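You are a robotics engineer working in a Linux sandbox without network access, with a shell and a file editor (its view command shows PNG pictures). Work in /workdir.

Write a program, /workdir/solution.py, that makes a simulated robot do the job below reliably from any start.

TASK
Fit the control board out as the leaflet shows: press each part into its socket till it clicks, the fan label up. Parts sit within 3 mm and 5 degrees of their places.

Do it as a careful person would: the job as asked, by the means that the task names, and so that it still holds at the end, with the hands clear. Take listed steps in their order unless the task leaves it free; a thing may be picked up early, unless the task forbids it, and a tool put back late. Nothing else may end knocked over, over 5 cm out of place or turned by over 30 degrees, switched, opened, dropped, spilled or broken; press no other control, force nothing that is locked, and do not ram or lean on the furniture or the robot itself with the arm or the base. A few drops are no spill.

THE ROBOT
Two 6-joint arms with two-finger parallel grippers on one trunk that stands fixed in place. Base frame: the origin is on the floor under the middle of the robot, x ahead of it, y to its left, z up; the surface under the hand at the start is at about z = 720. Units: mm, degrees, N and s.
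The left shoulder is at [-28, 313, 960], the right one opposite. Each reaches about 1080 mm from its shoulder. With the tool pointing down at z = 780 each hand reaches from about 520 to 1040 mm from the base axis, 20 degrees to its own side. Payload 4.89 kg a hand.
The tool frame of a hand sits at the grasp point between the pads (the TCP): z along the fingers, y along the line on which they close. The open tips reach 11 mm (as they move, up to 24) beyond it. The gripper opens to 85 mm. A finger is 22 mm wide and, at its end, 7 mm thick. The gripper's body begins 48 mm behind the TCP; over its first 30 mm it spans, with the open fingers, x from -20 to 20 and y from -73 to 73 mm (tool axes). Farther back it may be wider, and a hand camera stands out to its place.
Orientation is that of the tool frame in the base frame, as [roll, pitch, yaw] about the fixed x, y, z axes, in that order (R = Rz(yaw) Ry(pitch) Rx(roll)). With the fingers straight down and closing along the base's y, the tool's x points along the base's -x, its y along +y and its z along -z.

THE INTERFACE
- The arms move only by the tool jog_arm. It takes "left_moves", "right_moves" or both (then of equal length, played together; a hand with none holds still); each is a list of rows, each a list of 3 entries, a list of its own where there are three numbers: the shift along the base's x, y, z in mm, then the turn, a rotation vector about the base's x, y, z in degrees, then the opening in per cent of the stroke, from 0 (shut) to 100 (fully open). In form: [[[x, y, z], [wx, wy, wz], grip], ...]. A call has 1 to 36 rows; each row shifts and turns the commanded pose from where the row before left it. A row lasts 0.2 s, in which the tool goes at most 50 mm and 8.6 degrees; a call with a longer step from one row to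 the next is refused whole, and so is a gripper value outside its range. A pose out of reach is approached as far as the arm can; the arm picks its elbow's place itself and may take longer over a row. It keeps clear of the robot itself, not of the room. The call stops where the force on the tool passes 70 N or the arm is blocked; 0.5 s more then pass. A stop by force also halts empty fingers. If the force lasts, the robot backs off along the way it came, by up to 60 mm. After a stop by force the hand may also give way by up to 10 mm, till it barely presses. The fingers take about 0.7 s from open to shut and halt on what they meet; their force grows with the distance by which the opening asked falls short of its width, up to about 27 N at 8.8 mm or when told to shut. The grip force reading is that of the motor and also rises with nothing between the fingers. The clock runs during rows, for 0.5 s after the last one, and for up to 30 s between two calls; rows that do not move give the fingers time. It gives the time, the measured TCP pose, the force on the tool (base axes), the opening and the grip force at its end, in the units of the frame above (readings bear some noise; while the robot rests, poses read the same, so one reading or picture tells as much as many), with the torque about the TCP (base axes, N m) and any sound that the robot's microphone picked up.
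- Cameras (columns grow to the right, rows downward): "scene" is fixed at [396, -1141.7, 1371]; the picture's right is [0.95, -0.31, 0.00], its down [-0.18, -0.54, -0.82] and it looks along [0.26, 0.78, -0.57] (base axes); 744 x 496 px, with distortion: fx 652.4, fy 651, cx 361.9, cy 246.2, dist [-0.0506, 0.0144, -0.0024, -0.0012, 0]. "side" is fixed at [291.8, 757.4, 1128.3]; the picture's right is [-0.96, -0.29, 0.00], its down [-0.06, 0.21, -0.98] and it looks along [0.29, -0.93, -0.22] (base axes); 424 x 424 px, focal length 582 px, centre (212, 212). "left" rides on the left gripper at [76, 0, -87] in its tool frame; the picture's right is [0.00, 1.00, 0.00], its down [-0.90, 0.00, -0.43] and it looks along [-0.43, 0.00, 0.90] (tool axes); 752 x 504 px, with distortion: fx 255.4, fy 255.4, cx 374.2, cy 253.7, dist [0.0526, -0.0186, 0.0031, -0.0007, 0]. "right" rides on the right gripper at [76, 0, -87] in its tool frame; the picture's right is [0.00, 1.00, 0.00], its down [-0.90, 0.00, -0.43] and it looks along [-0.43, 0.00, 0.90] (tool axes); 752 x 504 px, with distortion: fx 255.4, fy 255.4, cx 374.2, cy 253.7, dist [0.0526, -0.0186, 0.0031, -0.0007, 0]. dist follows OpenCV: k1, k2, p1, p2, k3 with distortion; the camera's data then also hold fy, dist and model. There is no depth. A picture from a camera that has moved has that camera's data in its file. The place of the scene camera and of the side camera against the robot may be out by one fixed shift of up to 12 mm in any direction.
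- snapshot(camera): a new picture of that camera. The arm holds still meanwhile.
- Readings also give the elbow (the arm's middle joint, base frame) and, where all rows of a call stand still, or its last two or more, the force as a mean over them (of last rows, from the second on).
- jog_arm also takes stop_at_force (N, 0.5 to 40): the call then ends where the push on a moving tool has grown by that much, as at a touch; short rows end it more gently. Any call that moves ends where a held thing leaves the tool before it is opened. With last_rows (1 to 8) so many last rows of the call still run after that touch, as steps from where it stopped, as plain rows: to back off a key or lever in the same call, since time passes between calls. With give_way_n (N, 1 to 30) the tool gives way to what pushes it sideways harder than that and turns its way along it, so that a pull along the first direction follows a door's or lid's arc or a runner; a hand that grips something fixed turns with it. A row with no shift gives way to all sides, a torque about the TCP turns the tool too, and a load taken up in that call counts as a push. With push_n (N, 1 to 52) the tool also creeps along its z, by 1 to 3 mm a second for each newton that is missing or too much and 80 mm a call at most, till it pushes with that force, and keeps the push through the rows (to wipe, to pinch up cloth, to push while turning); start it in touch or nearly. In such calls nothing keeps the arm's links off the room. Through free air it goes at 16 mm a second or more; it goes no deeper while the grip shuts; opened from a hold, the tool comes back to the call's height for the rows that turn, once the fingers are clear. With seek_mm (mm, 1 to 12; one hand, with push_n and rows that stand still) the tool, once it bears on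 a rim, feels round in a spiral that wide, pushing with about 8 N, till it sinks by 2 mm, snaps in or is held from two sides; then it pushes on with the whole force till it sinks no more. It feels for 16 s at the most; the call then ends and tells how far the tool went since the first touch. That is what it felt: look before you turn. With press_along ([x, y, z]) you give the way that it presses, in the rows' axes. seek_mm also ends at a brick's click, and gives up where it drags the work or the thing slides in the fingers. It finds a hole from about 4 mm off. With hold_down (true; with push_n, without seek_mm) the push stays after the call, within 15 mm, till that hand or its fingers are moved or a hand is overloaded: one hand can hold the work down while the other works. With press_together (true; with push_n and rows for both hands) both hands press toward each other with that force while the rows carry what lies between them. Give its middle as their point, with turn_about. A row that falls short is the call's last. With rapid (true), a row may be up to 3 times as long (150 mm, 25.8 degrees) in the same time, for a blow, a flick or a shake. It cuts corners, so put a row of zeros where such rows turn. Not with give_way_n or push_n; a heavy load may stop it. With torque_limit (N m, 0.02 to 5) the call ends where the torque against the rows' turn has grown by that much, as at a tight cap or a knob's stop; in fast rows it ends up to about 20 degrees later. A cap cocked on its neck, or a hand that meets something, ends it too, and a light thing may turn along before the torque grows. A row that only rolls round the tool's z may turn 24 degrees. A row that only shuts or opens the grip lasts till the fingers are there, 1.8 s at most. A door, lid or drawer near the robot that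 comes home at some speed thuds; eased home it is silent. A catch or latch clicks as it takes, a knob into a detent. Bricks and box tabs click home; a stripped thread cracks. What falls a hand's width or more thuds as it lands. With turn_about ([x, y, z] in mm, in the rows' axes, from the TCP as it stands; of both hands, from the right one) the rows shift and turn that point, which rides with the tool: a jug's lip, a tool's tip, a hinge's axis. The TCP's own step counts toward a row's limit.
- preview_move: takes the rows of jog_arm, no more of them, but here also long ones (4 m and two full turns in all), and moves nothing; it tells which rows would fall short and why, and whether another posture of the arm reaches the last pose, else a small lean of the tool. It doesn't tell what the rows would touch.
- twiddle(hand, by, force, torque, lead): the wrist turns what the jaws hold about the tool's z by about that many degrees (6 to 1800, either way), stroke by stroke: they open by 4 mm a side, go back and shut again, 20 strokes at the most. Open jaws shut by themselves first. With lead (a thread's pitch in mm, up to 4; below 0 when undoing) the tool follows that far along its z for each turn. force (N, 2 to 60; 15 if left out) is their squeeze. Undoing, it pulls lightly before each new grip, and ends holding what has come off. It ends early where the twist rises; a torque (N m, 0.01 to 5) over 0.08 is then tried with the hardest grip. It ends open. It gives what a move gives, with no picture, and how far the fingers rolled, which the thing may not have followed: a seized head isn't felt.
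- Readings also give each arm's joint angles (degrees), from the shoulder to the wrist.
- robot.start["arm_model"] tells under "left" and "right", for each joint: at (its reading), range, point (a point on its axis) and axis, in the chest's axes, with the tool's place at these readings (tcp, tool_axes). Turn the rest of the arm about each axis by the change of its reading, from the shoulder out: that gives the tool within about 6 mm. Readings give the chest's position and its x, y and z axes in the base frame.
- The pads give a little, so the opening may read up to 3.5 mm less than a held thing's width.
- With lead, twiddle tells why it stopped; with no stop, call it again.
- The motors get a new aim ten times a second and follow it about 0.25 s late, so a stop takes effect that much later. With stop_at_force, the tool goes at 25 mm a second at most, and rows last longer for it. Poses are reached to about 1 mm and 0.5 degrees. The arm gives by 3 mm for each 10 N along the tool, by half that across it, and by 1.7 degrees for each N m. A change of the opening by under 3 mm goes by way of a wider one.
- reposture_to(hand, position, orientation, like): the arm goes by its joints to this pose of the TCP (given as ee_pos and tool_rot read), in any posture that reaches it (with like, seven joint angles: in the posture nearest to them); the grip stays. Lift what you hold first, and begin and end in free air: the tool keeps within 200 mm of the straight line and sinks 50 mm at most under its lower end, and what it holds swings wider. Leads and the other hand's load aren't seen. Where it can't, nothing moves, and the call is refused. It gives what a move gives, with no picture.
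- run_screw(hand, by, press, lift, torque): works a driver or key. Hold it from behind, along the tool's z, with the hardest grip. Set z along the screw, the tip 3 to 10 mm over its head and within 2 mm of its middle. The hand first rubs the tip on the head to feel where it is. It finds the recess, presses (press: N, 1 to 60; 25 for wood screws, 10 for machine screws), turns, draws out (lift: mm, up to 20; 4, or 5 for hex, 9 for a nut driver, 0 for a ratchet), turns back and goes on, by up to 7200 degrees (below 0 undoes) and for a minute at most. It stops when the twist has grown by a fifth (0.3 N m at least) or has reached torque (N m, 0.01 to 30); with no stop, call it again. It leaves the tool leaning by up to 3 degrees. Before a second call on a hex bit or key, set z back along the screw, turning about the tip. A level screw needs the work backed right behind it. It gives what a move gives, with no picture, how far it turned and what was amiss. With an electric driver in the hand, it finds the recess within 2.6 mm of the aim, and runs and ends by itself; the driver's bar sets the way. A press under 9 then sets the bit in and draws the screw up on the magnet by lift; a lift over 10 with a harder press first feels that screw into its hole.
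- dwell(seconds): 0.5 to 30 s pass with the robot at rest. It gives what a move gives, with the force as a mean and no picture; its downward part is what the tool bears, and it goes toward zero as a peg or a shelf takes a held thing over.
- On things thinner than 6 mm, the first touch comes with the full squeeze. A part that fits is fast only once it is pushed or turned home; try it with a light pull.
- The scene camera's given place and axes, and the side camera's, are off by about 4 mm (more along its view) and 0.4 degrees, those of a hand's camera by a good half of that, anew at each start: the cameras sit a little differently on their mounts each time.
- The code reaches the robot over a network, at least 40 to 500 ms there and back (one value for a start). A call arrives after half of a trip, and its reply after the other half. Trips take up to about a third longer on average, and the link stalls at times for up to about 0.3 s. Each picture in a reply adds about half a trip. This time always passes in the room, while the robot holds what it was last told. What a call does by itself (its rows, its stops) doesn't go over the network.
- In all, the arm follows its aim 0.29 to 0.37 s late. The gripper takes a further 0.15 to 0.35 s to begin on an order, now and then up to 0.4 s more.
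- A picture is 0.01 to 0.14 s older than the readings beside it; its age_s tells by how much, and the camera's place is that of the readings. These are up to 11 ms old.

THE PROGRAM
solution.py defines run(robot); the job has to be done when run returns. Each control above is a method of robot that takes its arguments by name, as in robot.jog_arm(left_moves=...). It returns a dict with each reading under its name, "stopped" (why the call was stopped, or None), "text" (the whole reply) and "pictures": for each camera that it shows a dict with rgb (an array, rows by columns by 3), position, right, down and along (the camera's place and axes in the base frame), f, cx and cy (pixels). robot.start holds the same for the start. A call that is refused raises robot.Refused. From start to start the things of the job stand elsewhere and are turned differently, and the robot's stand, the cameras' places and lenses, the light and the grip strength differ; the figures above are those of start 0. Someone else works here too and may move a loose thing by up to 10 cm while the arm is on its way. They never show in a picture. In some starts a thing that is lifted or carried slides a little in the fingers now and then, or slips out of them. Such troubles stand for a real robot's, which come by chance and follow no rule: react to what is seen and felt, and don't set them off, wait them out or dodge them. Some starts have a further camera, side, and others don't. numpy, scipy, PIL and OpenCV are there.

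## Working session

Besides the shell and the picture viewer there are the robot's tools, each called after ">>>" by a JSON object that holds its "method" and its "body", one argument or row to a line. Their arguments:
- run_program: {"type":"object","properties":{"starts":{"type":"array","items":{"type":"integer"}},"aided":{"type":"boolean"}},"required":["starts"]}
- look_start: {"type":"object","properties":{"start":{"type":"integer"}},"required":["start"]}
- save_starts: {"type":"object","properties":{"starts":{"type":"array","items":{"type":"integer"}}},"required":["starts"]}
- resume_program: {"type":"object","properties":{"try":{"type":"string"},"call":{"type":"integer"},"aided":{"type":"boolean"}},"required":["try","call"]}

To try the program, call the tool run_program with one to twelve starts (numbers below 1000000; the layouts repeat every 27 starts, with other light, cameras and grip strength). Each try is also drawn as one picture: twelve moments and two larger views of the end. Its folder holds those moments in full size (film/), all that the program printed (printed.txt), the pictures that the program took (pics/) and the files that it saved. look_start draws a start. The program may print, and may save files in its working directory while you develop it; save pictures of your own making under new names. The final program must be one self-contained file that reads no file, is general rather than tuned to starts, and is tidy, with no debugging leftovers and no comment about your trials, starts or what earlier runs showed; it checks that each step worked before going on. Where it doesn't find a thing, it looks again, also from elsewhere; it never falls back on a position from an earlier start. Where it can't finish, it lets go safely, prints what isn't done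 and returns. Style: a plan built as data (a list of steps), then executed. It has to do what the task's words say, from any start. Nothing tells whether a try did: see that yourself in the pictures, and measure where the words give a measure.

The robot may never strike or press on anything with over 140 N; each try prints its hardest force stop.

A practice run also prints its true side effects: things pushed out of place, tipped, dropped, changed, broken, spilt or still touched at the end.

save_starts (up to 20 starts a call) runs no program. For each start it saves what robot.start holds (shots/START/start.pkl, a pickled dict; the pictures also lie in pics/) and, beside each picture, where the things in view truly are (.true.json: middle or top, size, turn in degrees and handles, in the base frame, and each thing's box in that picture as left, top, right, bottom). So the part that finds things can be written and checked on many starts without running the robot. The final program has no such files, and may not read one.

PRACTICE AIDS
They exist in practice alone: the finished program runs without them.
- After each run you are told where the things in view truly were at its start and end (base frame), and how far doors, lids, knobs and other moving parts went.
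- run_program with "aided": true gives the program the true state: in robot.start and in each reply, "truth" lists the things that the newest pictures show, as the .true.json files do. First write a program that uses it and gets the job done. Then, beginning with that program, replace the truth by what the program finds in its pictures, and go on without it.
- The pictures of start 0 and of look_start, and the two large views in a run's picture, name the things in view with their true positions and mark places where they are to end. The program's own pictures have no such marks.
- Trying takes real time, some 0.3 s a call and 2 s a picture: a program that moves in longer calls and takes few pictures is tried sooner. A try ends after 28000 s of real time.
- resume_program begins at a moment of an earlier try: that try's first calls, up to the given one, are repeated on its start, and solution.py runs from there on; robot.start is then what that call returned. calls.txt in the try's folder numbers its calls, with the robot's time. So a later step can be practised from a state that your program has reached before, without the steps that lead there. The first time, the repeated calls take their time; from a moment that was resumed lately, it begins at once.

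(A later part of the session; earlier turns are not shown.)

View /workdir/pics/mont0.png

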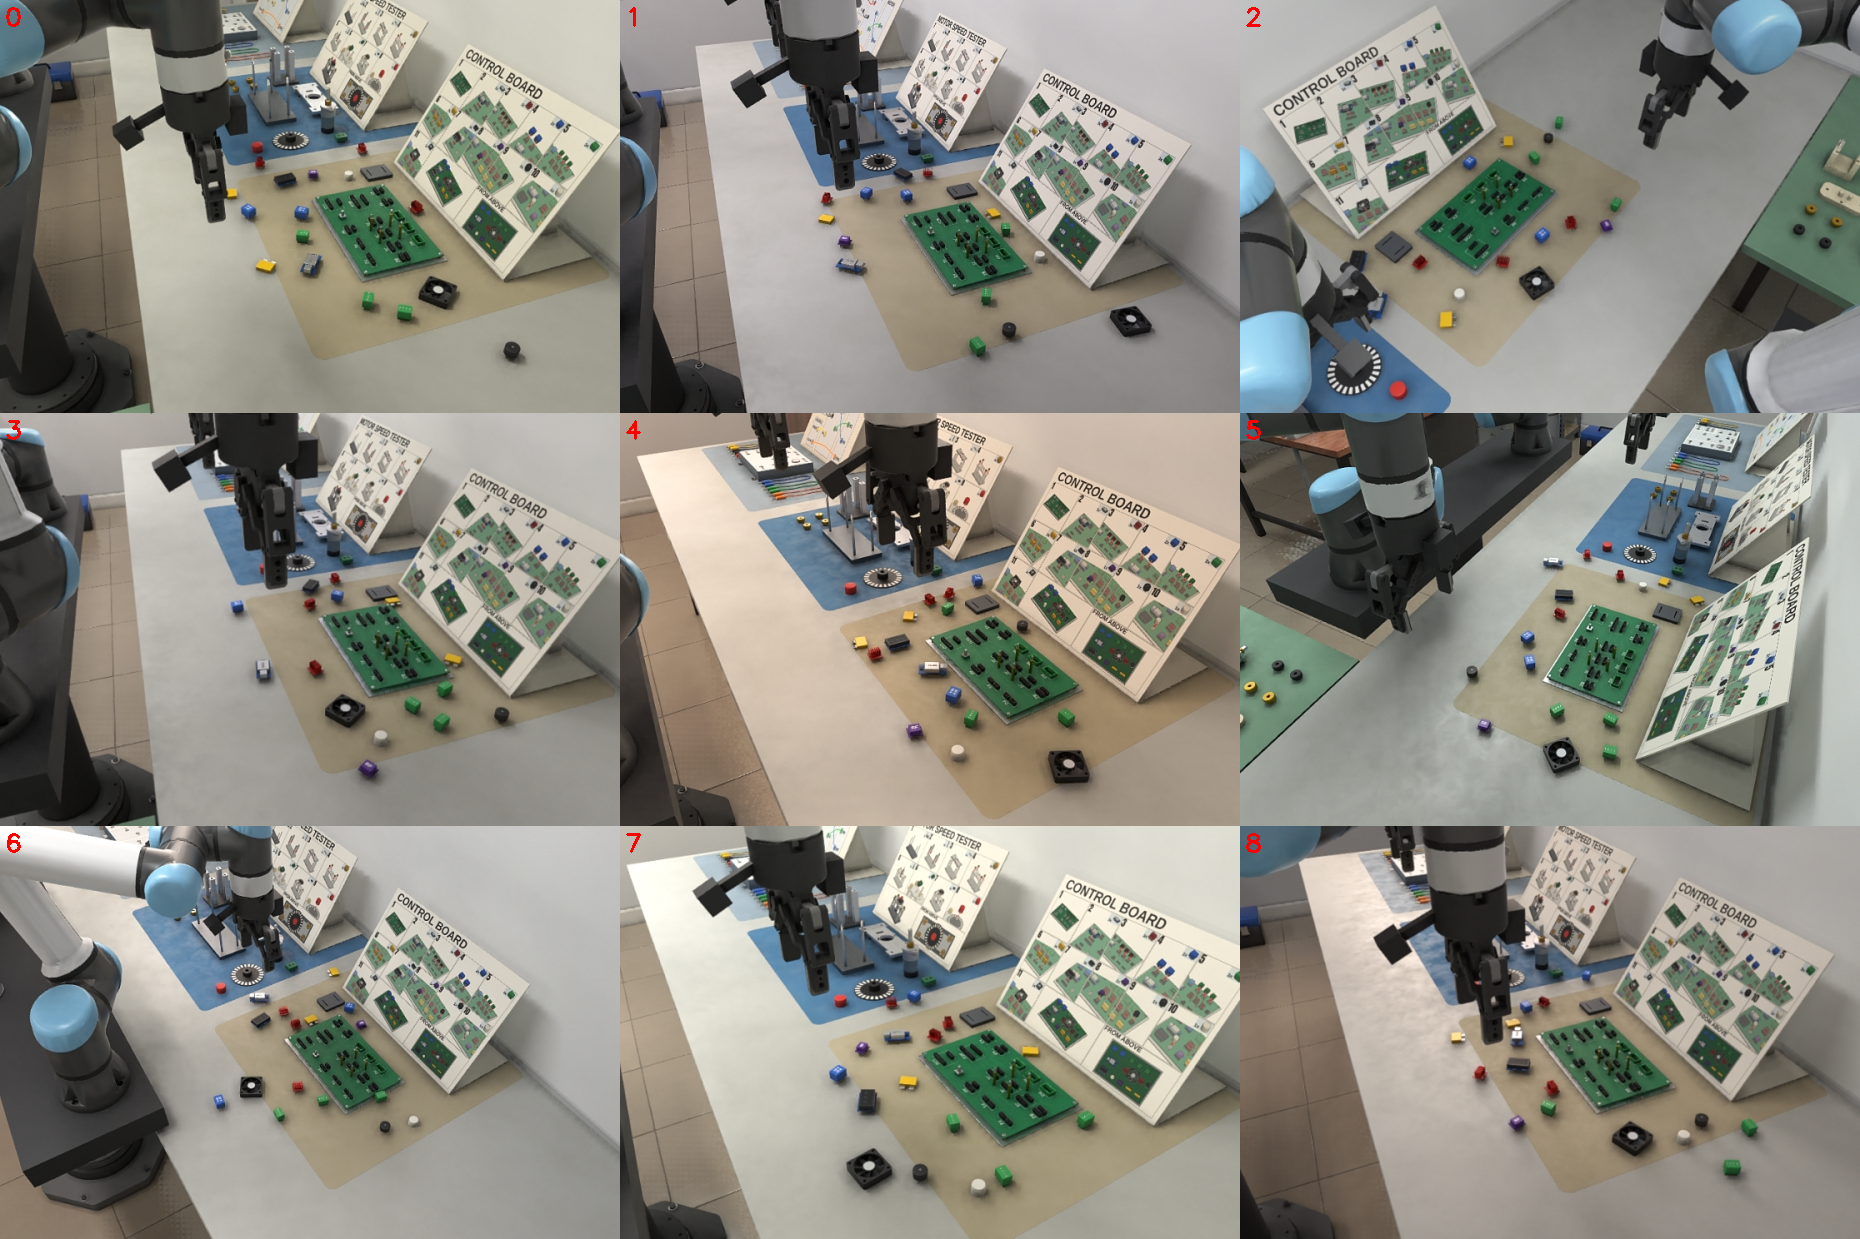

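View /workdir/pics/z0.png

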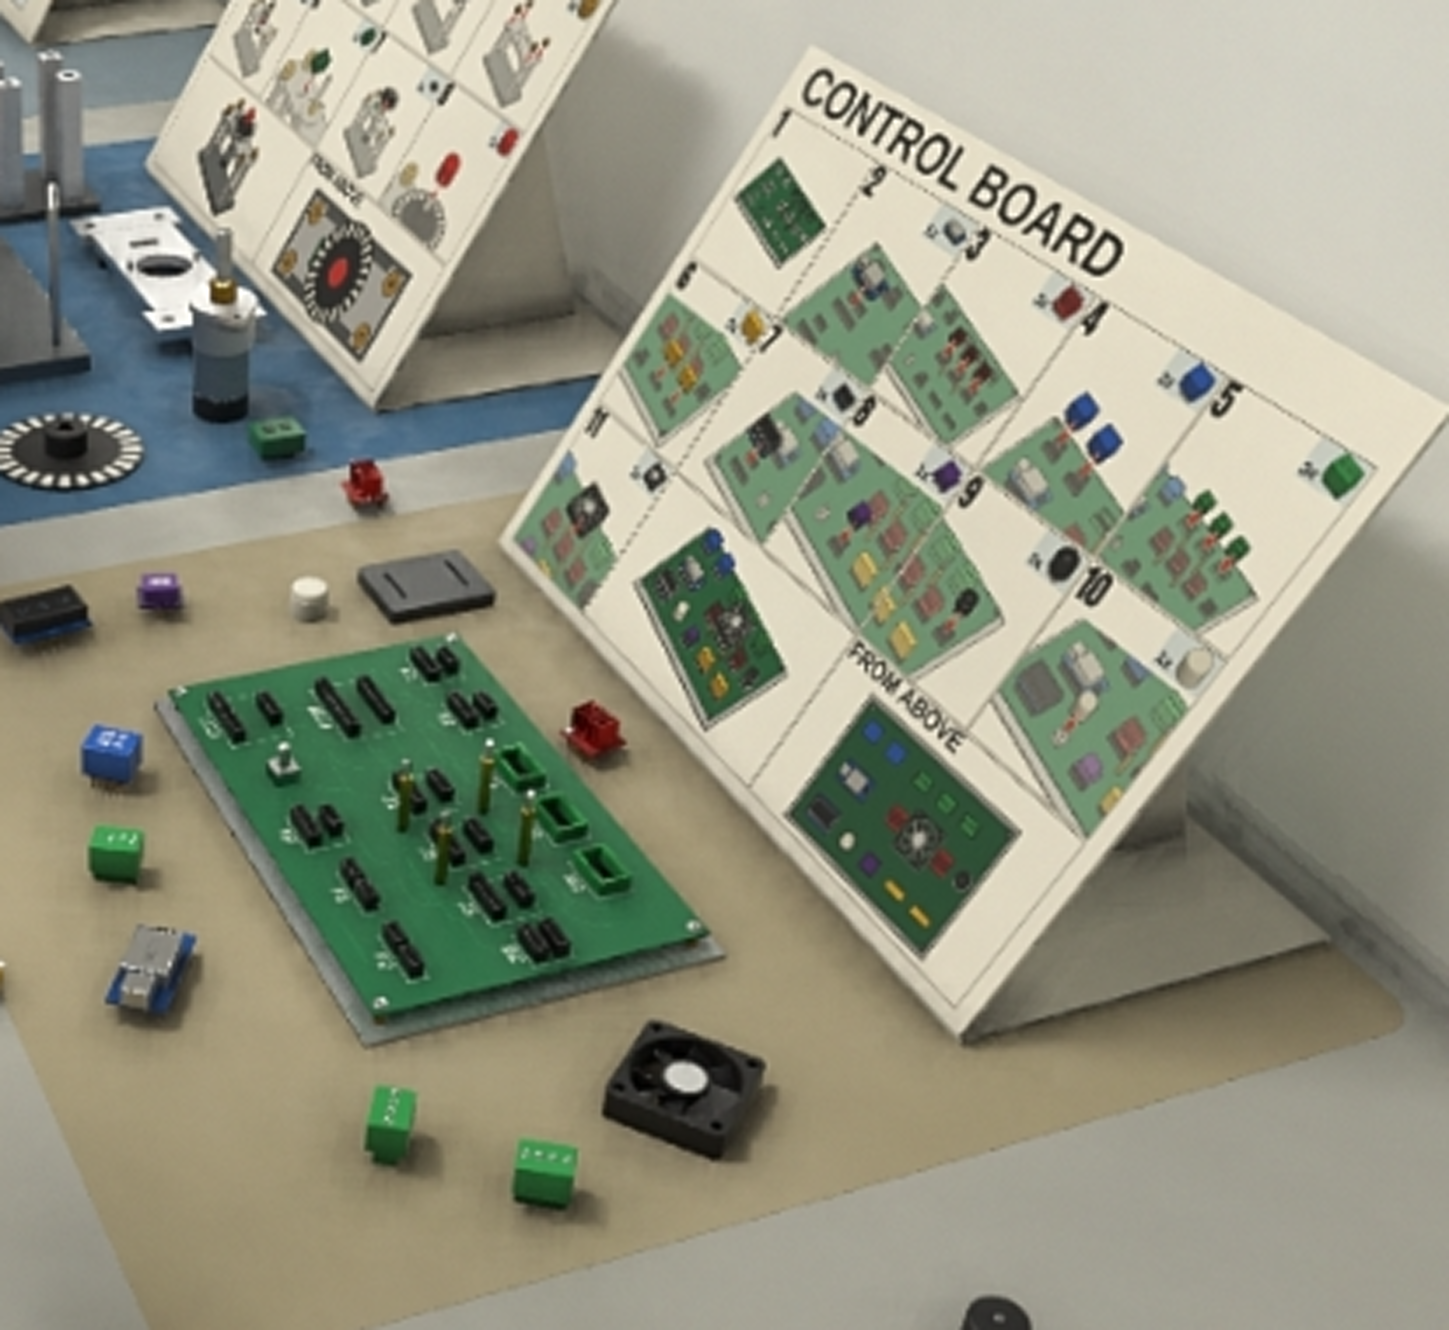

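View /workdir/pics/mont1.png

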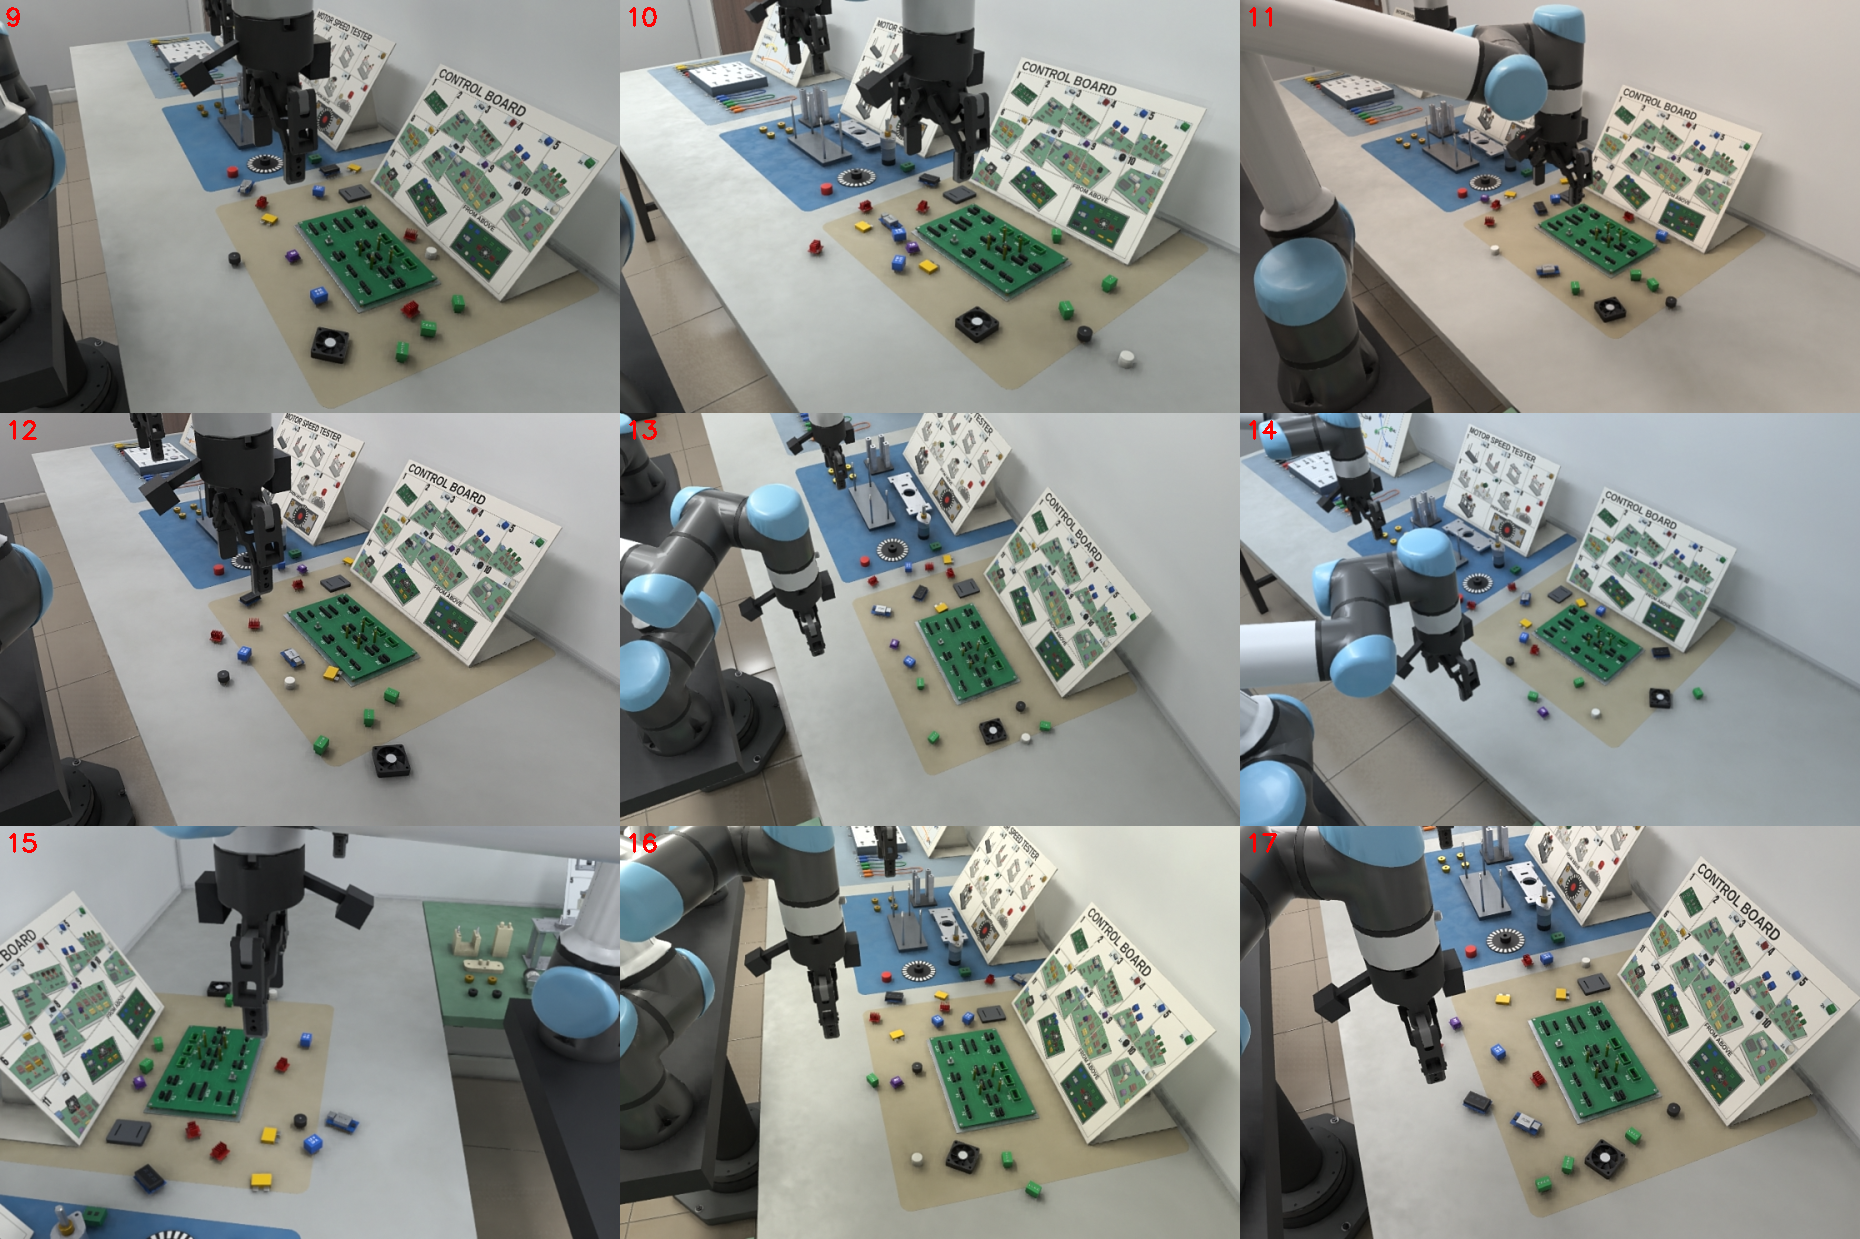

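View /workdir/pics/mont2.png

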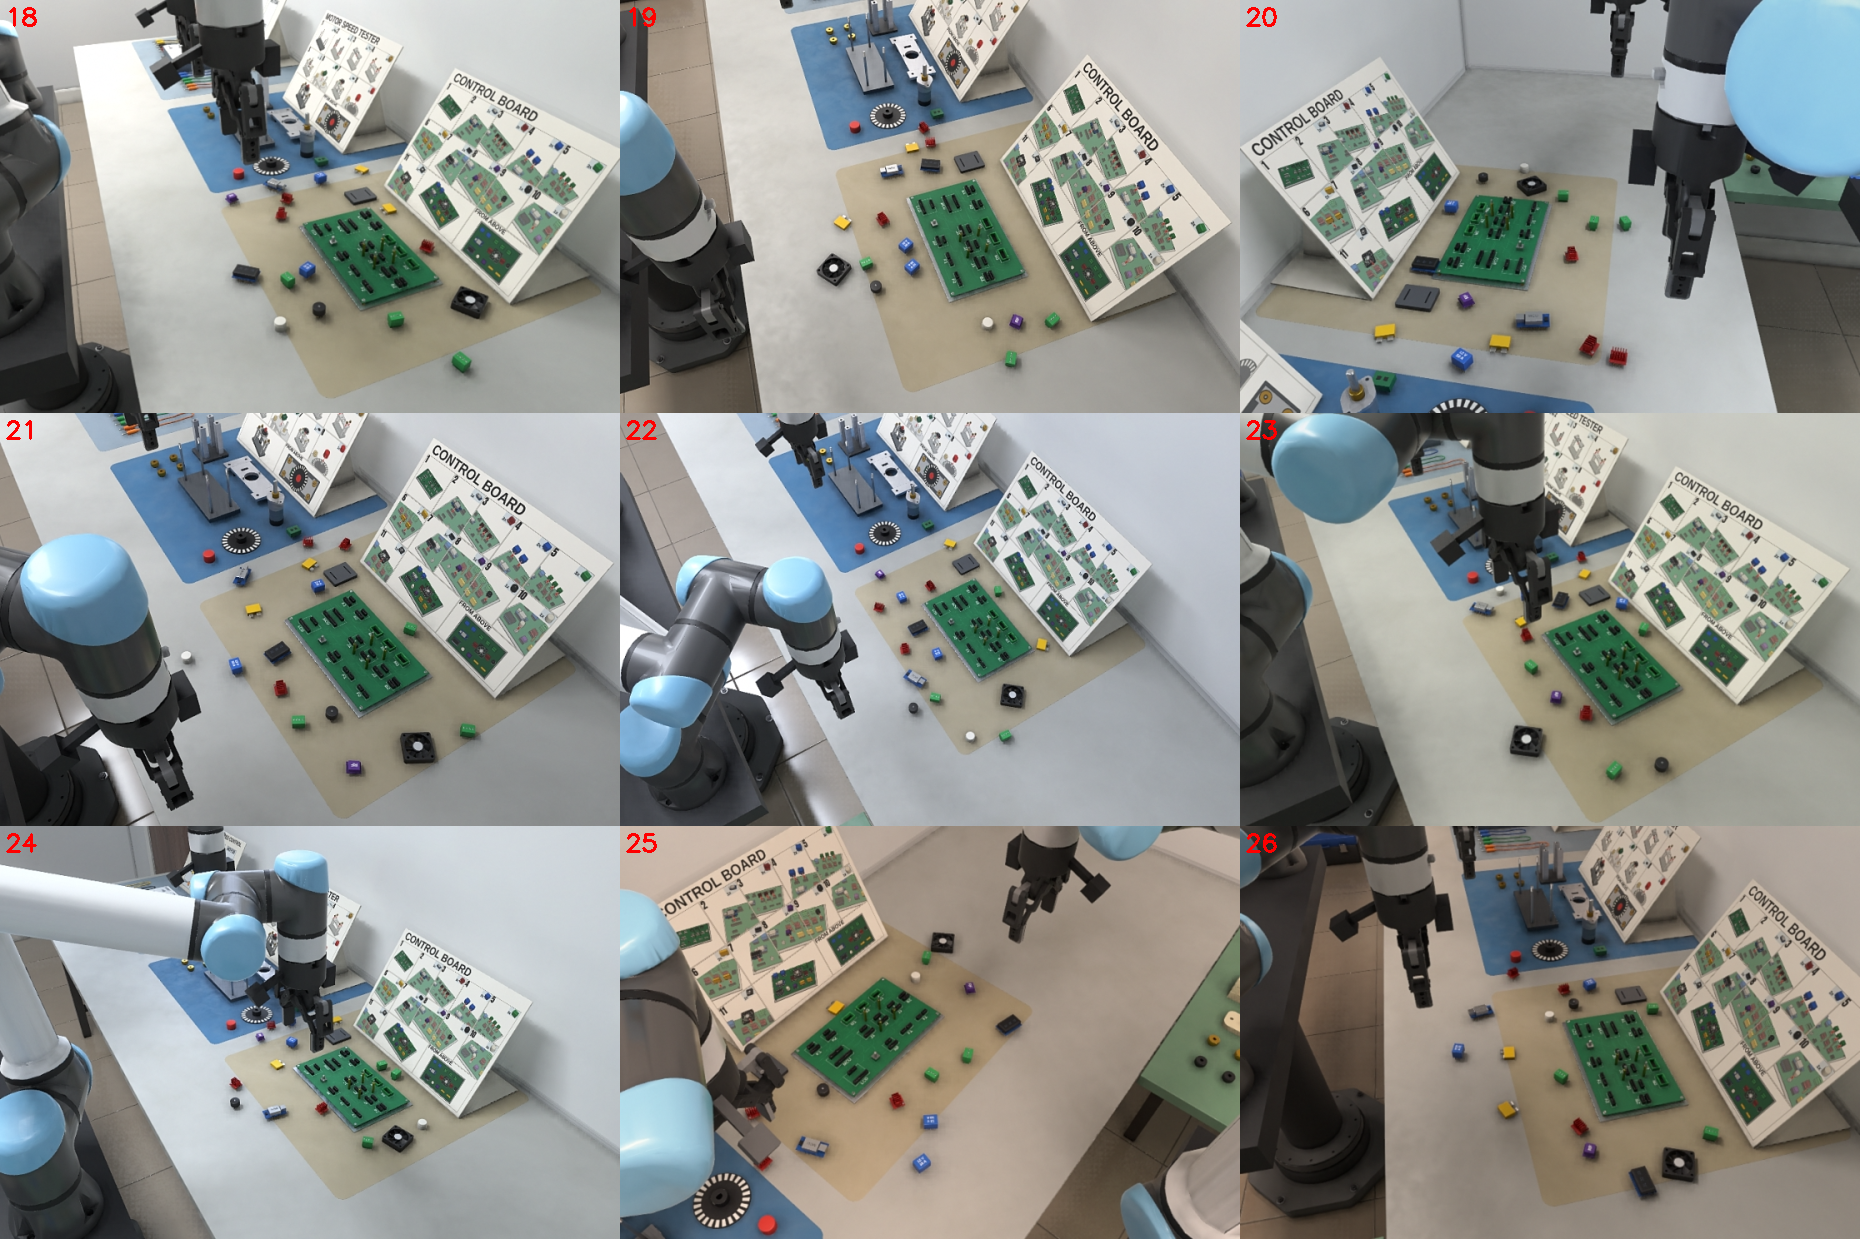

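```bash
cd /workdir; mkdir -p dev; cat > dev/cam.py <<'E'
import json,numpy as np,cv2
class Cam:
    def __init__(s,d,rgb=None):
        s.p=np.array(d['position'],float)
        R=np.array([d['right'],d['down'],d['along']],float)
        u,_,vt=np.linalg.svd(R); s.R=u@vt
        s.K=np.array([[d['f'],0,d['cx']],[0,d.get('fy',d['f']),d['cy']],[0,0,1.]])
        s.dist=np.array(d.get('dist',[0]*5),float)
        s.rgb=rgb if rgb is not None else d.get('rgb')
    def proj(s,P):
        P=np.asarray(P,float); q=(P-s.p)@s.R.T
        x=q[...,0]/q[...,2]; y=q[...,1]/q[...,2]
        k1,k2,p1,p2,k3=s.dist; r2=x*x+y*y; g=1+r2*(k1+r2*(k2+r2*k3))
        xd=x*g+2*p1*x*y+p2*(r2+2*x*x); yd=y*g+p1*(r2+2*y*y)+2*p2*x*y
        return np.stack([s.K[0,0]*xd+s.K[0,2],s.K[1,1]*yd+s.K[1,2]],-1)
    def ray(s,uv):
        uv=np.asarray(uv,float); n=cv2.undistortPoints(uv.reshape(-1,1,2),s.K,s.dist).reshape(-1,2)
        return (np.c_[n,np.ones(len(n))]@s.R).reshape(uv.shape[:-1]+(3,))
    def at(s,uv,z):
        d=s.ray(uv); return s.p+d*((z-s.p[2])/d[...,2])[...,None]
def load(path):
    path=path.replace('.png','')
    return Cam(json.load(open(path+'.json')),cv2.imread(path+'.png')[...,::-1].copy())
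E
cd dev; python3 -c "
from cam import *
c=load('../shots/0/pics/000_scene')
def Z(u,v): return (330+(u+.5)/3.5-.5,40+(v+.5)/3.5-.5)
print('leaf',c.at([Z(500,545),Z(962,1040)],720))
print('board',c.at([Z(165,692),Z(455,632),Z(710,930),Z(372,1018)],730))
print('plate',c.at([Z(155,705),Z(725,955),Z(362,1045)],722))
print('block',c.at([Z(360,568),Z(458,550),Z(493,592),Z(392,612)],726))
for z in (900,930,960,990):print(c.at([Z(810,47),Z(1445,400)],z))
"
```

```text
leaf [[ 955.1820878  -149.44936128  720.        ]
 [ 956.54160713 -584.2314802   720.        ]]
board [[ 720.53484117 -244.66914043  730.        ]
 [ 883.64856783 -239.23183153  730.        ]
 [ 885.04175786 -496.48524526  730.        ]
 [ 721.46468333 -501.83455903  730.        ]]
plate [[ 715.87241723 -243.01429545  722.        ]
 [ 888.59678114 -505.57196469  722.        ]
 [ 714.88000647 -507.88788555  722.        ]]
block [[ 865.29914615 -157.13962852  726.        ]
 [ 925.19567874 -156.24536579  726.        ]
 [ 923.79587993 -203.198087    726.        ]
 [ 863.25510291 -204.80885409  726.        ]]
[[1275.62696725   88.76070279  900.        ]
 [1281.4596933  -440.9121505   900.        ]]
[[1219.59977189   10.38740962  930.        ]
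 [1225.06098672 -485.54831926  930.        ]]
[[1163.57257652  -67.98588355  960.        ]
 [1168.66228014 -530.18448802  960.        ]]
[[1107.54538115 -146.35917672  990.        ]
 [1112.26357356 -574.82065678  990.        ]]
```

```bash
cd /workdir; cat > dev/base.py <<'E'
import numpy as np, cv2, json, time
from scipy.spatial.transform import Rotation as Rot
def rz(a): return Rot.from_euler('z',a,degrees=True).as_matrix()
def ry(a): return Rot.from_euler('y',a,degrees=True).as_matrix()
def rx(a): return Rot.from_euler('x',a,degrees=True).as_matrix()
DOWN=np.diag([-1.,1,-1])
class Arm:
    def __init__(s,robot,side):
        s.robot=robot; s.side=side; s.r=robot.start; s.grip=100
    @property
    def p(s): return np.array(s.r[s.side+'_ee_pos'],float)
    @property
    def R(s): return Rot.from_euler('xyz',s.r[s.side+'_tool_rot'],degrees=True).as_matrix()
    def rows(s,p,R=None,grip=None,step=40,n=1):
        d=np.array(p,float)-s.p
        w=np.zeros(3) if R is None else Rot.from_matrix(R@s.R.T).as_rotvec(degrees=True)
        n=int(max(n,np.ceil(np.linalg.norm(d)/step),np.ceil(np.linalg.norm(w)/8)))
        if grip is not None: s.grip=grip
        return [[(d/n).tolist(),(w/n).tolist(),s.grip]]*n
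    def jog(s,rows,**k):
        s.r=s.robot.jog_arm(**{s.side+'_moves':rows},**k); return s.r
    def go(s,p,R=None,grip=None,step=40,n=1,**k):
        r=s.jog(s.rows(p,R,grip,step,n),**k)
        print('go',np.round(p,1),'->',s.p,s.r[s.side+'_tool_rot'],r['stopped'],r['time_s'],s.r[s.side+'_contact_force'],s.r[s.side+'_grip_width'],list(r.get('pictures',{})))
        return r
    def snap(s,cam=None):
        r=s.robot.snapshot(camera=cam or s.side); return r
E
cat dev/base.py > solution.py; cat >> solution.py <<'E'
def run(robot):
    print([m for m in dir(robot) if not m.startswith('_')])
    print(robot.start.get('truth'))
    a=Arm(robot,'right')
    CAM=np.array([76.,0,-87])
    def camto(c,R,grip=None):
        r=a.go(np.array(c)-R@CAM,R,grip); r2=a.snap(); return r,r2
    r,r2=camto([660,-370,1050],DOWN)
    print(r['text']); print(r.keys()); print(r2['text']); print(r2.keys())
    R=ry(-34.5)@DOWN
    n=np.array([-0.866,0,0.5]); up=np.array([0.5,0,0.866]); c=np.array([1032,-367,855.])
    camto(c+n*300+up*60,R)
    for u,y in [(120,130),(120,0),(120,-130),(20,-130),(20,0),(20,130),(-50,130),(-50,0),(-50,-130)]:
        camto(c+n*175+up*u+[0,y,0],R)
    camto([740,-370,1000],DOWN)
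    R=ry(25.5)@DOWN
    camto([820,-370,960],R)
    for x,y in [(780,-290),(850,-290),(850,-370),(780,-370),(780,-450),(850,-450)]:
        camto([x,y,905],R)
    camto([740,-370,1000],DOWN)
E
```

```text
(no output)
```

>>> {"method": "run_program", "body": {
  "starts": [0],
  "aided": true
}}

```text
start 0: the program ran to its end; ended at 46 s after 40 calls; force stops 0; side effects: none; picture: runs/004_start0/film.png
truly, at the start (base frame, mm): controller module middle [632.0, -455.0, 729.0], turned 55.0 degrees; motor driver middle [636.0, -92.0, 731.0], turned 78.0 degrees; motor driver middle [881.0, -109.0, 731.0], turned 84.0 degrees; motor driver middle [887.0, -367.0, 731.0], turned -78.0 degrees; relay middle [565.0, -273.0, 732.0], turned 118.0 degrees; relay middle [662.0, -313.0, 732.0], turned -38.0 degrees; terminal plug middle [731.0, -618.0, 731.0], turned 147.0 degrees; terminal plug middle [641.0, -381.0, 731.0], turned -29.0 degrees; terminal plug middle [687.0, -575.0, 731.0], turned -123.0 degrees; fuse middle [558.0, -429.0, 724.0], turned -42.0 degrees; fuse middle [546.0, -184.0, 724.0], turned 78.0 degrees; display module middle [669.0, -179.0, 729.0], turned -174.0 degrees; radio module middle [734.0, -178.0, 729.0], turned 164.0 degrees; buzzer middle [844.0, -739.0, 730.0], turned 137.0 degrees; push-on knob middle [807.0, -206.0, 728.0], turned 45.0 degrees; cooling fan middle [808.0, -590.0, 727.0], turned -141.0 degrees
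truly, at the end (base frame, mm): controller module middle [632.0, -455.0, 729.0], turned 55.0 degrees; motor driver middle [636.0, -92.0, 731.0], turned 78.0 degrees; motor driver middle [881.0, -109.0, 731.0], turned 84.0 degrees; motor driver middle [887.0, -367.0, 731.0], turned -78.0 degrees; relay middle [565.0, -273.0, 732.0], turned 118.0 degrees; relay middle [662.0, -313.0, 732.0], turned -38.0 degrees; terminal plug middle [731.0, -618.0, 731.0], turned 147.0 degrees; terminal plug middle [641.0, -381.0, 731.0], turned -29.0 degrees; terminal plug middle [687.0, -575.0, 731.0], turned -123.0 degrees; fuse middle [558.0, -429.0, 724.0], turned -42.0 degrees; fuse middle [546.0, -184.0, 724.0], turned 78.0 degrees; display module middle [669.0, -179.0, 729.0], turned -174.0 degrees; radio module middle [734.0, -178.0, 729.0], turned 164.0 degrees; buzzer middle [844.0, -739.0, 730.0], turned 137.0 degrees; push-on knob middle [807.0, -206.0, 728.0], turned 45.0 degrees; cooling fan middle [808.0, -590.0, 727.0], turned -141.0 degrees
t_force', 'left_ft_torque', 'left_grip_width', 'left_grip_force', 'left_joint angles', 'left_elbow', 'right_ee_pos', 'right_tool_rot', 'right_contact_force', 'right_ft_torque', 'right_grip_width', 'right_grip_force', 'right_joint angles', 'right_elbow', "right joints allow a turn about the tool's z of", 'chest position', 'chest axes', 'truth', 'pictures'])
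taken
dict_keys(['stopped', 'text', 'taken', 'truth', 'pictures'])
go [ 914.1 -367.  1028.3] -> [ 912.9 -368.2 1029.8] [180.0, 34.4, -180.0] None 6.4 [-0.1, -0.7, -0.3] 85.2 []
go [1052.4 -237.  1017.8] -> [1051.3 -236.  1012.6] [180.0, 34.2, 180.0] None 8.7 [-0.4, 0.1, -0.3] 85.2 []
go [1052.4 -367.  1017.8] -> [1053.  -369.  1021.1] [179.7, 35.0, 179.8] None 10.8 [0.4, 0.6, -0.4] 85.2 []
go [1052.4 -497.  1017.8] -> [1052.3 -494.4 1018.1] [-179.9, 34.4, 180.0] None 13.5 [0.9, 0.2, -0.3] 85.2 []
go [1002.4 -497.   931.2] -> [1004.8 -497.1  929.4] [-179.9, 34.4, -179.9] None 16.1 [-0.7, 0.0, 0.6] 85.2 []
go [1002.4 -367.   931.2] -> [1002.4 -368.8  933.9] [-179.9, 34.4, 180.0] None 18.9 [0.1, 0.2, -0.4] 85.2 []
go [1002.4 -237.   931.2] -> [1001.6 -238.5  931.5] [-179.8, 34.4, -179.9] None 21.1 [0.5, -0.1, -0.6] 85.2 []
go [ 967.4 -237.   870.5] -> [ 966.6 -237.   869.2] [179.6, 34.6, 179.7] None 23.5 [0.0, 0.1, 0.5] 85.2 []
go [ 967.4 -367.   870.5] -> [ 969.2 -368.6  869.7] [-179.9, 34.5, -179.9] None 25.4 [0.0, -0.6, 0.1] 85.2 []
go [ 967.4 -497.   870.5] -> [ 966.5 -492.2  870.8] [-179.9, 34.5, -179.9] None 27.4 [-0.4, -0.9, 0.3] 85.2 []
go [ 816. -370.  913.] -> [ 816.7 -372.   914.4] [179.8, 0.2, 179.9] None 30.3 [0.1, 0.4, 0.4] 85.2 []
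go [ 851.1 -370.   848.8] -> [ 850.1 -369.4  846.8] [-179.8, -25.5, -179.6] None 32.4 [-1.1, 0.0, -0.5] 85.2 []
go [ 811.1 -290.   793.8] -> [ 809.9 -290.5  795.7] [179.9, -25.8, -180.0] None 34.1 [-0.7, 0.3, 0.8] 85.2 []
go [ 881.1 -290.   793.8] -> [ 859.2 -290.1  794.7] [179.8, -25.3, -180.0] None 36.5 [-0.4, -0.9, 0.0] 85.2 []
go [ 881.1 -370.   793.8] -> [ 862.  -307.8  794.1] [179.8, -25.2, 180.0] None 37.8 [0.4, 0.0, 0.6] 85.2 []
go [ 811.1 -370.   793.8] -> [ 812.  -371.8  795.8] [179.9, -25.2, 179.9] None 39.7 [-0.2, -0.4, 0.7] 85.2 []
go [ 811.1 -450.   793.8] -> [ 810.7 -449.   796.8] [-179.9, -25.3, 179.8] None 41.2 [-0.3, -0.7, 0.5] 85.2 []
go [ 881.1 -450.   793.8] -> [ 866.7 -449.7  790.6] [-179.8, -25.5, 179.9] None 43.0 [-0.5, 0.4, 0.3] 85.2 []
go [ 816. -370.  913.] -> [ 813.5 -367.9  911.9] [180.0, -0.1, -179.8] None 45.1 [1.2, 0.5, -0.2] 85.2 []
```

```bash
cd /workdir; ls runs/004_start0 runs/004_start0/pics; cut -c1-1500 runs/004_start0/printed.txt | head -40; head -20 runs/004_start0/calls.txt | cut -c1-300
```

```text
runs/004_start0:
calls.txt
film
film.png
pics
printed.txt
solution.py

runs/004_start0/pics:
000_left.json
000_left.png
000_right.json
000_right.png
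000_scene.json
000_scene.png
000_side.json
000_side.png
002_right.json
002_right.png
005_right.json
005_right.png
007_right.json
007_right.png
009_right.json
009_right.png
012_right.json
012_right.png
014_right.json
014_right.png
017_right.json
017_right.png
019_right.json
019_right.png
021_right.json
021_right.png
024_right.json
024_right.png
026_right.json
026_right.png
028_right.json
028_right.png
031_right.json
031_right.png
033_right.json
033_right.png
036_right.json
036_right.png
038_right.json
038_right.png
040_right.json
040_right.png
042_right.json
042_right.png
045_right.json
045_right.png
047_right.json
047_right.png
['Refused', 'start']
[{'name': 'controller module', 'centre': [632.0, -455.0, 729.0], 'size': [51.0, 26.0, 19.0], 'yaw': 55.0, 'tilt': 0, 'foot_top_z': [720.0, 739.0]}, {'name': 'motor driver', 'centre': [636.0, -92.0, 731.0], 'size': [24.0, 22.0, 23.0], 'yaw': 78.0, 'tilt': 0, 'foot_top_z': [720.0, 743.0]}, {'name': 'motor driver', 'centre': [881.0, -109.0, 731.0], 'size': [24.0, 22.0, 23.0], 'yaw': 84.0, 'tilt': 0, 'foot_top_z': [720.0, 743.0]}, {'name': 'motor driver', 'centre': [887.0, -367.0, 731.0], 'size': [24.0, 22.0, 23.0], 'yaw': -78.0, 'tilt': 0, 'foot_top_z': [720.0, 743.0]}, {'name': 'relay', 'centre': [565.0, -273.0, 732.0], 'size': [24.0, 19.0, 25.0], 'yaw': 118.0, 'tilt': 0, 'foot_top_z': [720.0, 745.0]}, {'name': 'relay', 'centre': [662.0, -313.0, 732.0], 'size': [24.0, 19.0, 25.0], 'yaw': -38.0, 'tilt': 0, 'foot_top_z': [720.0, 745.0]}, {'name': 'terminal plug', 'centre': [731.0, -618.0, 731.0], 'size': [22.0, 16.0, 22.0], 'yaw': 147.0, 'tilt': 0, 'foot_top_z': [720.0, 742.0]}, {'name': 'terminal plug', 'centre': [641.0, -381.0, 731.0], 'size': [22.0, 16.0, 22.0], 'yaw': -29.0, 'tilt': 0, 'foot_top_z': [720.0, 742.0]}, {'name': 'terminal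 plug', 'centre': [687.0, -575.0, 731.0], 'size': [22.0, 16.0, 22.0], 'yaw': -123.0, 'tilt': 0, 'foot_top_z': [720.0, 742.0]}, {'name': 'fuse', 'centre': [558.0, -429.0, 724.0], 'size': [29.0, 9.0, 28.0], 'yaw': -42.0, 'tilt': 90, 'foot_top_z': [720.0, 729.0]}, {'name': 'fuse', 'centre': [546.0, -184.0, 724.0], 'size': [29.0, 9.0, 28.0], 'yaw': 7
go [ 736. -370.  963.] -> [ 736.8 -368.8  961.8] [-180.0, 0.0, -180.0] None 3.5 [0.7, 0.3, -0.5] 85.2 []
time_s: 3.5
left_ee_pos: [466.2, -86.7, 1058.3]
left_tool_rot: [180.0, 0.0, -180.0]
left_contact_force: [-0.5, -0.2, -0.7]
left_ft_torque: [0.01, -0.01, -0.01]
left_grip_width: 85.3
left_grip_force: 0.0
left_joint angles: [39.4, 20.3, 0.0, 78.2, 98.6, 90.0, 39.4]
left_elbow: [170.5, 322.5, 1358.7]
right_ee_pos: [736.8, -368.8, 961.8]
right_tool_rot: [-180.0, 0.0, -180.0]
right_contact_force: [0.7, 0.3, -0.5]
right_ft_torque: [-0.01, -0.01, 0.0]
right_grip_width: 85.2
right_grip_force: 0.1
right_joint angles: [-7.1, 27.5, 0.0, 82.3, 109.8, 90.0, -7.1]
right_elbow: [256.2, -435.3, 1337.8]
right joints allow a turn about the tool's z of: [180.0, -160.0]
chest position: [-0.0, -0.2, 960.1]
chest axes: [[1.0, 0.0, 0.0], [0.0, 1.0, 0.0], [0.0, 0.0, 1.0]]
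dict_keys(['stopped', 'text', 'time_s', 'left_ee_pos', 'left_tool_rot', 'left_contact_force', 'left_ft_torque', 'left_grip_width', 'left_grip_force', 'left_joint angles', 'left_elbow', 'right_ee_pos', 'right_tool_rot', 'right_contact_force', 'right_ft_torque', 'right_grip_width', 'right_grip_force', 'right_joint angles', 'right_elbow', "right joints allow a turn about the tool's z of", 'chest position', 'chest axes', 'truth', 'pictures'])
taken
dict_keys(['stopped', 'text', 'taken', 'truth', 'pictures'])
go [ 914.1 -367.  1028.3] -> [ 912.9 -368.2 1029.8] [180.0, 34.4, -180.0] None 6.4 [-0.1, -0.7, -0.3] 85.2 []
go [1052.4 -237.  1017.8] -> [1051.3 -236.  1012.6] [180.0, 34.2, 180.0] None 8.7 [-0.4, 0.1, -0.3] 85.2 []
go [1052.4 -367.  1017.8] -> [1053.  -369.  1021.1] [179.7, 35.0, 179.8] None 10.8 [0.4, 0.6, -0.4] 85.2 []
go [1052.4 -497.  1017.8] -> [1052.3 -494.4 1018.1] [-179.9, 34.4, 180.0] None 13.5 [0.9, 0.2, -0.3] 85.2 []
go [1002.4 -497.   931.2] -> [1004.8 -497.1  929.4] [-179.9, 34.4, -179.9] None 16.1 [-0.7, 0.0, 0.6] 85.2 []
go [1002.4 -367.   931.2] -> [1002.4 -368.8  933.9] [-179.9, 34.4, 180.0] None 18.9 [0.1, 0.2, -0.4] 85.2 []
go [1002.4 -237.   931.2] -> [1001.6 -238.5  931.5] [-179.8, 34.4, -179.9] None 21.1 [0.5, -0.1, -0.6] 85.2 []
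go [ 967.4 -237.   870.5] -> [ 966.6 -237.   869.2] [179.6, 34.6, 179.7] None 23.5 [0.0, 0.1, 0.5] 85.2 []
go [ 967.4 -367.   870.5] -> [ 969.2 -368.6  869.7] [-179.9, 34.5, -179.9] None 25.4 [0.0, -0.6, 0.1] 85.2 []
go [ 967.4 -497.   870.5] -> [ 966.5 -492.2  870.8] [-179.9, 34.5, -179.9] None 27.4 [-0.4, -0.9, 0.3] 85.2 []
go [ 816. -370.  913.] -> [ 816.7 -372.   914.4] [179.8, 0.2, 179.9] None 30.3 [0.1, 0.4, 0.4] 85.2 []
go [ 851.1 -370.   848.8] -> [ 850.1 -369.4  846.8] [-179.8, -25.5, -179.6] None 32.4 [-1.1, 0.0, -0.5] 85.2 []
go [ 811.1 -290.   793.8] -> [ 809.9 -290.5  795.7] [179.9, -25.8, -180.0] None 34.1 [-0.7, 0.3, 0.8] 85.2 []
go [ 881.1 -290.   793.8] -> [ 859.2 -290.1  794.7] [179.8, -25.3, -180.0] None 36.5 [-0.4, -0.9, 0.0] 85.2 []
1 3.5 s jog_arm
2 3.7 s snapshot
3 6.4 s jog_arm
4 6.6 s snapshot
5 8.7 s jog_arm
6 8.9 s snapshot
7 10.8 s jog_arm
8 11.0 s snapshot
9 13.5 s jog_arm
10 13.8 s snapshot
11 16.1 s jog_arm
12 16.4 s snapshot
13 18.9 s jog_arm
14 19.2 s snapshot
15 21.1 s jog_arm
16 21.4 s snapshot
17 23.5 s jog_arm
18 23.7 s snapshot
19 25.4 s jog_arm
20 25.6 s snapshot
```

View /workdir/runs/004_start0/film.png

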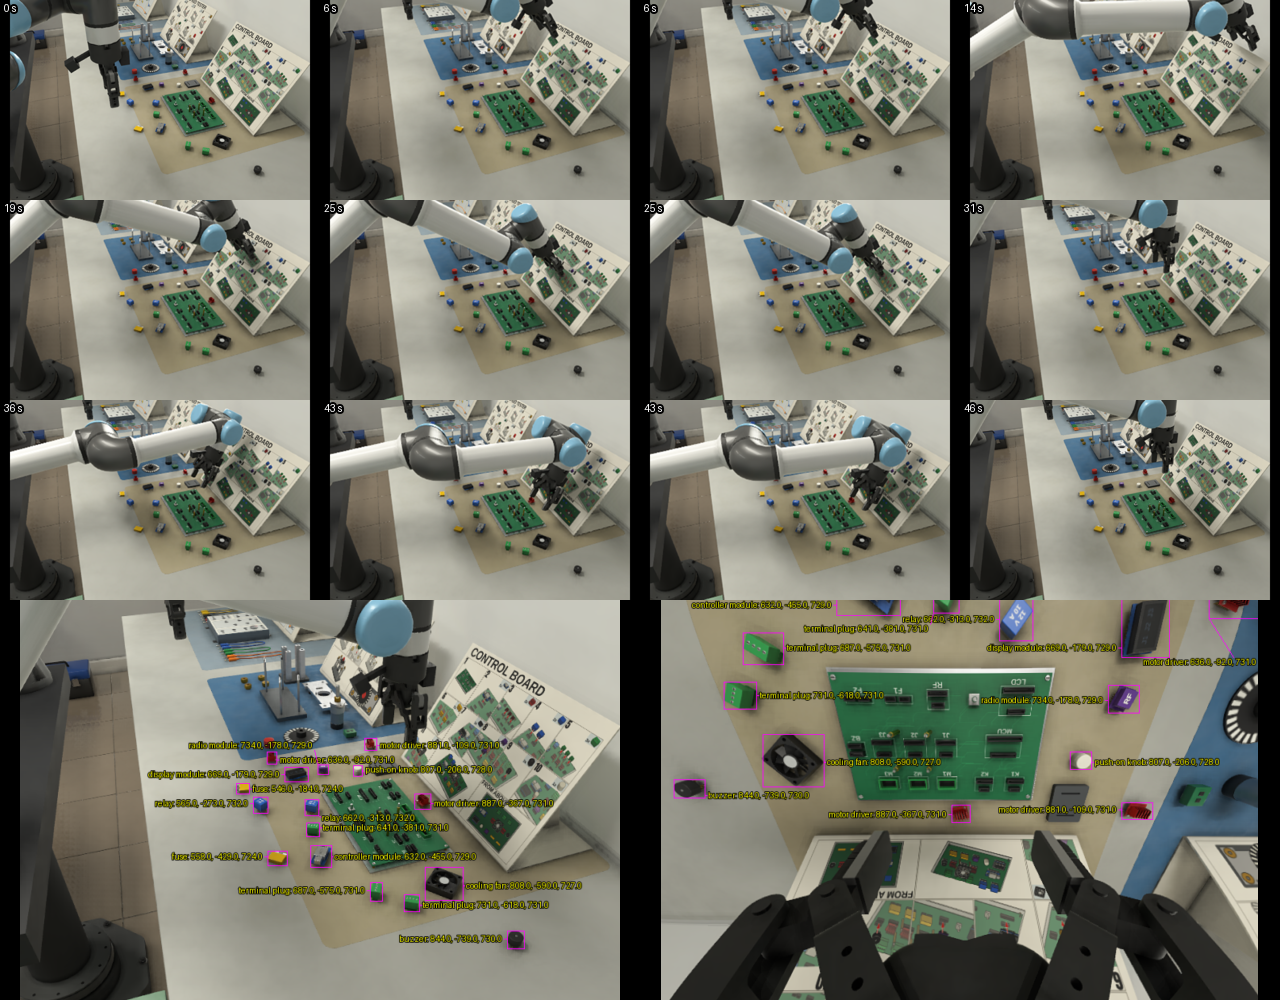

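```bash
cd /workdir; python3 -c "
import cv2,numpy as np,json,glob
fs=sorted(glob.glob('runs/004_start0/pics/0*_right.png'))[1:]
for f in fs: print(f, json.load(open(f.replace('png','json')))['position'])
def L(i): return cv2.resize(cv2.imread(fs[i])[::-1,::-1],None,fx=2,fy=2,interpolation=cv2.INTER_CUBIC)
for i in range(len(fs)): cv2.imwrite(f'pics/e{i}.png',L(i))
"
```

```text
runs/004_start0/pics/002_right.png [660.5, -369.2, 1048.4]
runs/004_start0/pics/005_right.png [800.6, -368.5, 1058.5]
runs/004_start0/pics/007_right.png [938.7, -236.2, 1042.0]
runs/004_start0/pics/009_right.png [940.6, -369.2, 1048.0]
runs/004_start0/pics/012_right.png [940.1, -494.6, 1046.8]
runs/004_start0/pics/014_right.png [892.6, -497.5, 958.1]
runs/004_start0/pics/017_right.png [890.1, -369.2, 962.5]
runs/004_start0/pics/019_right.png [889.9, -238.8, 959.5]
runs/004_start0/pics/021_right.png [854.3, -237.5, 897.7]
runs/004_start0/pics/024_right.png [856.6, -369.1, 898.2]
runs/004_start0/pics/026_right.png [854.2, -492.3, 899.1]
runs/004_start0/pics/028_right.png [739.9, -372.3, 1000.9]
runs/004_start0/pics/031_right.png [818.2, -369.5, 958.4]
runs/004_start0/pics/033_right.png [779.0, -291.5, 906.4]
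runs/004_start0/pics/036_right.png [827.3, -290.8, 905.3]
runs/004_start0/pics/038_right.png [830.0, -308.3, 904.6]
runs/004_start0/pics/040_right.png [780.2, -371.1, 906.3]
runs/004_start0/pics/042_right.png [779.2, -448.6, 907.4]
runs/004_start0/pics/045_right.png [835.2, -449.9, 901.2]
runs/004_start0/pics/047_right.png [737.5, -368.4, 999.5]
```

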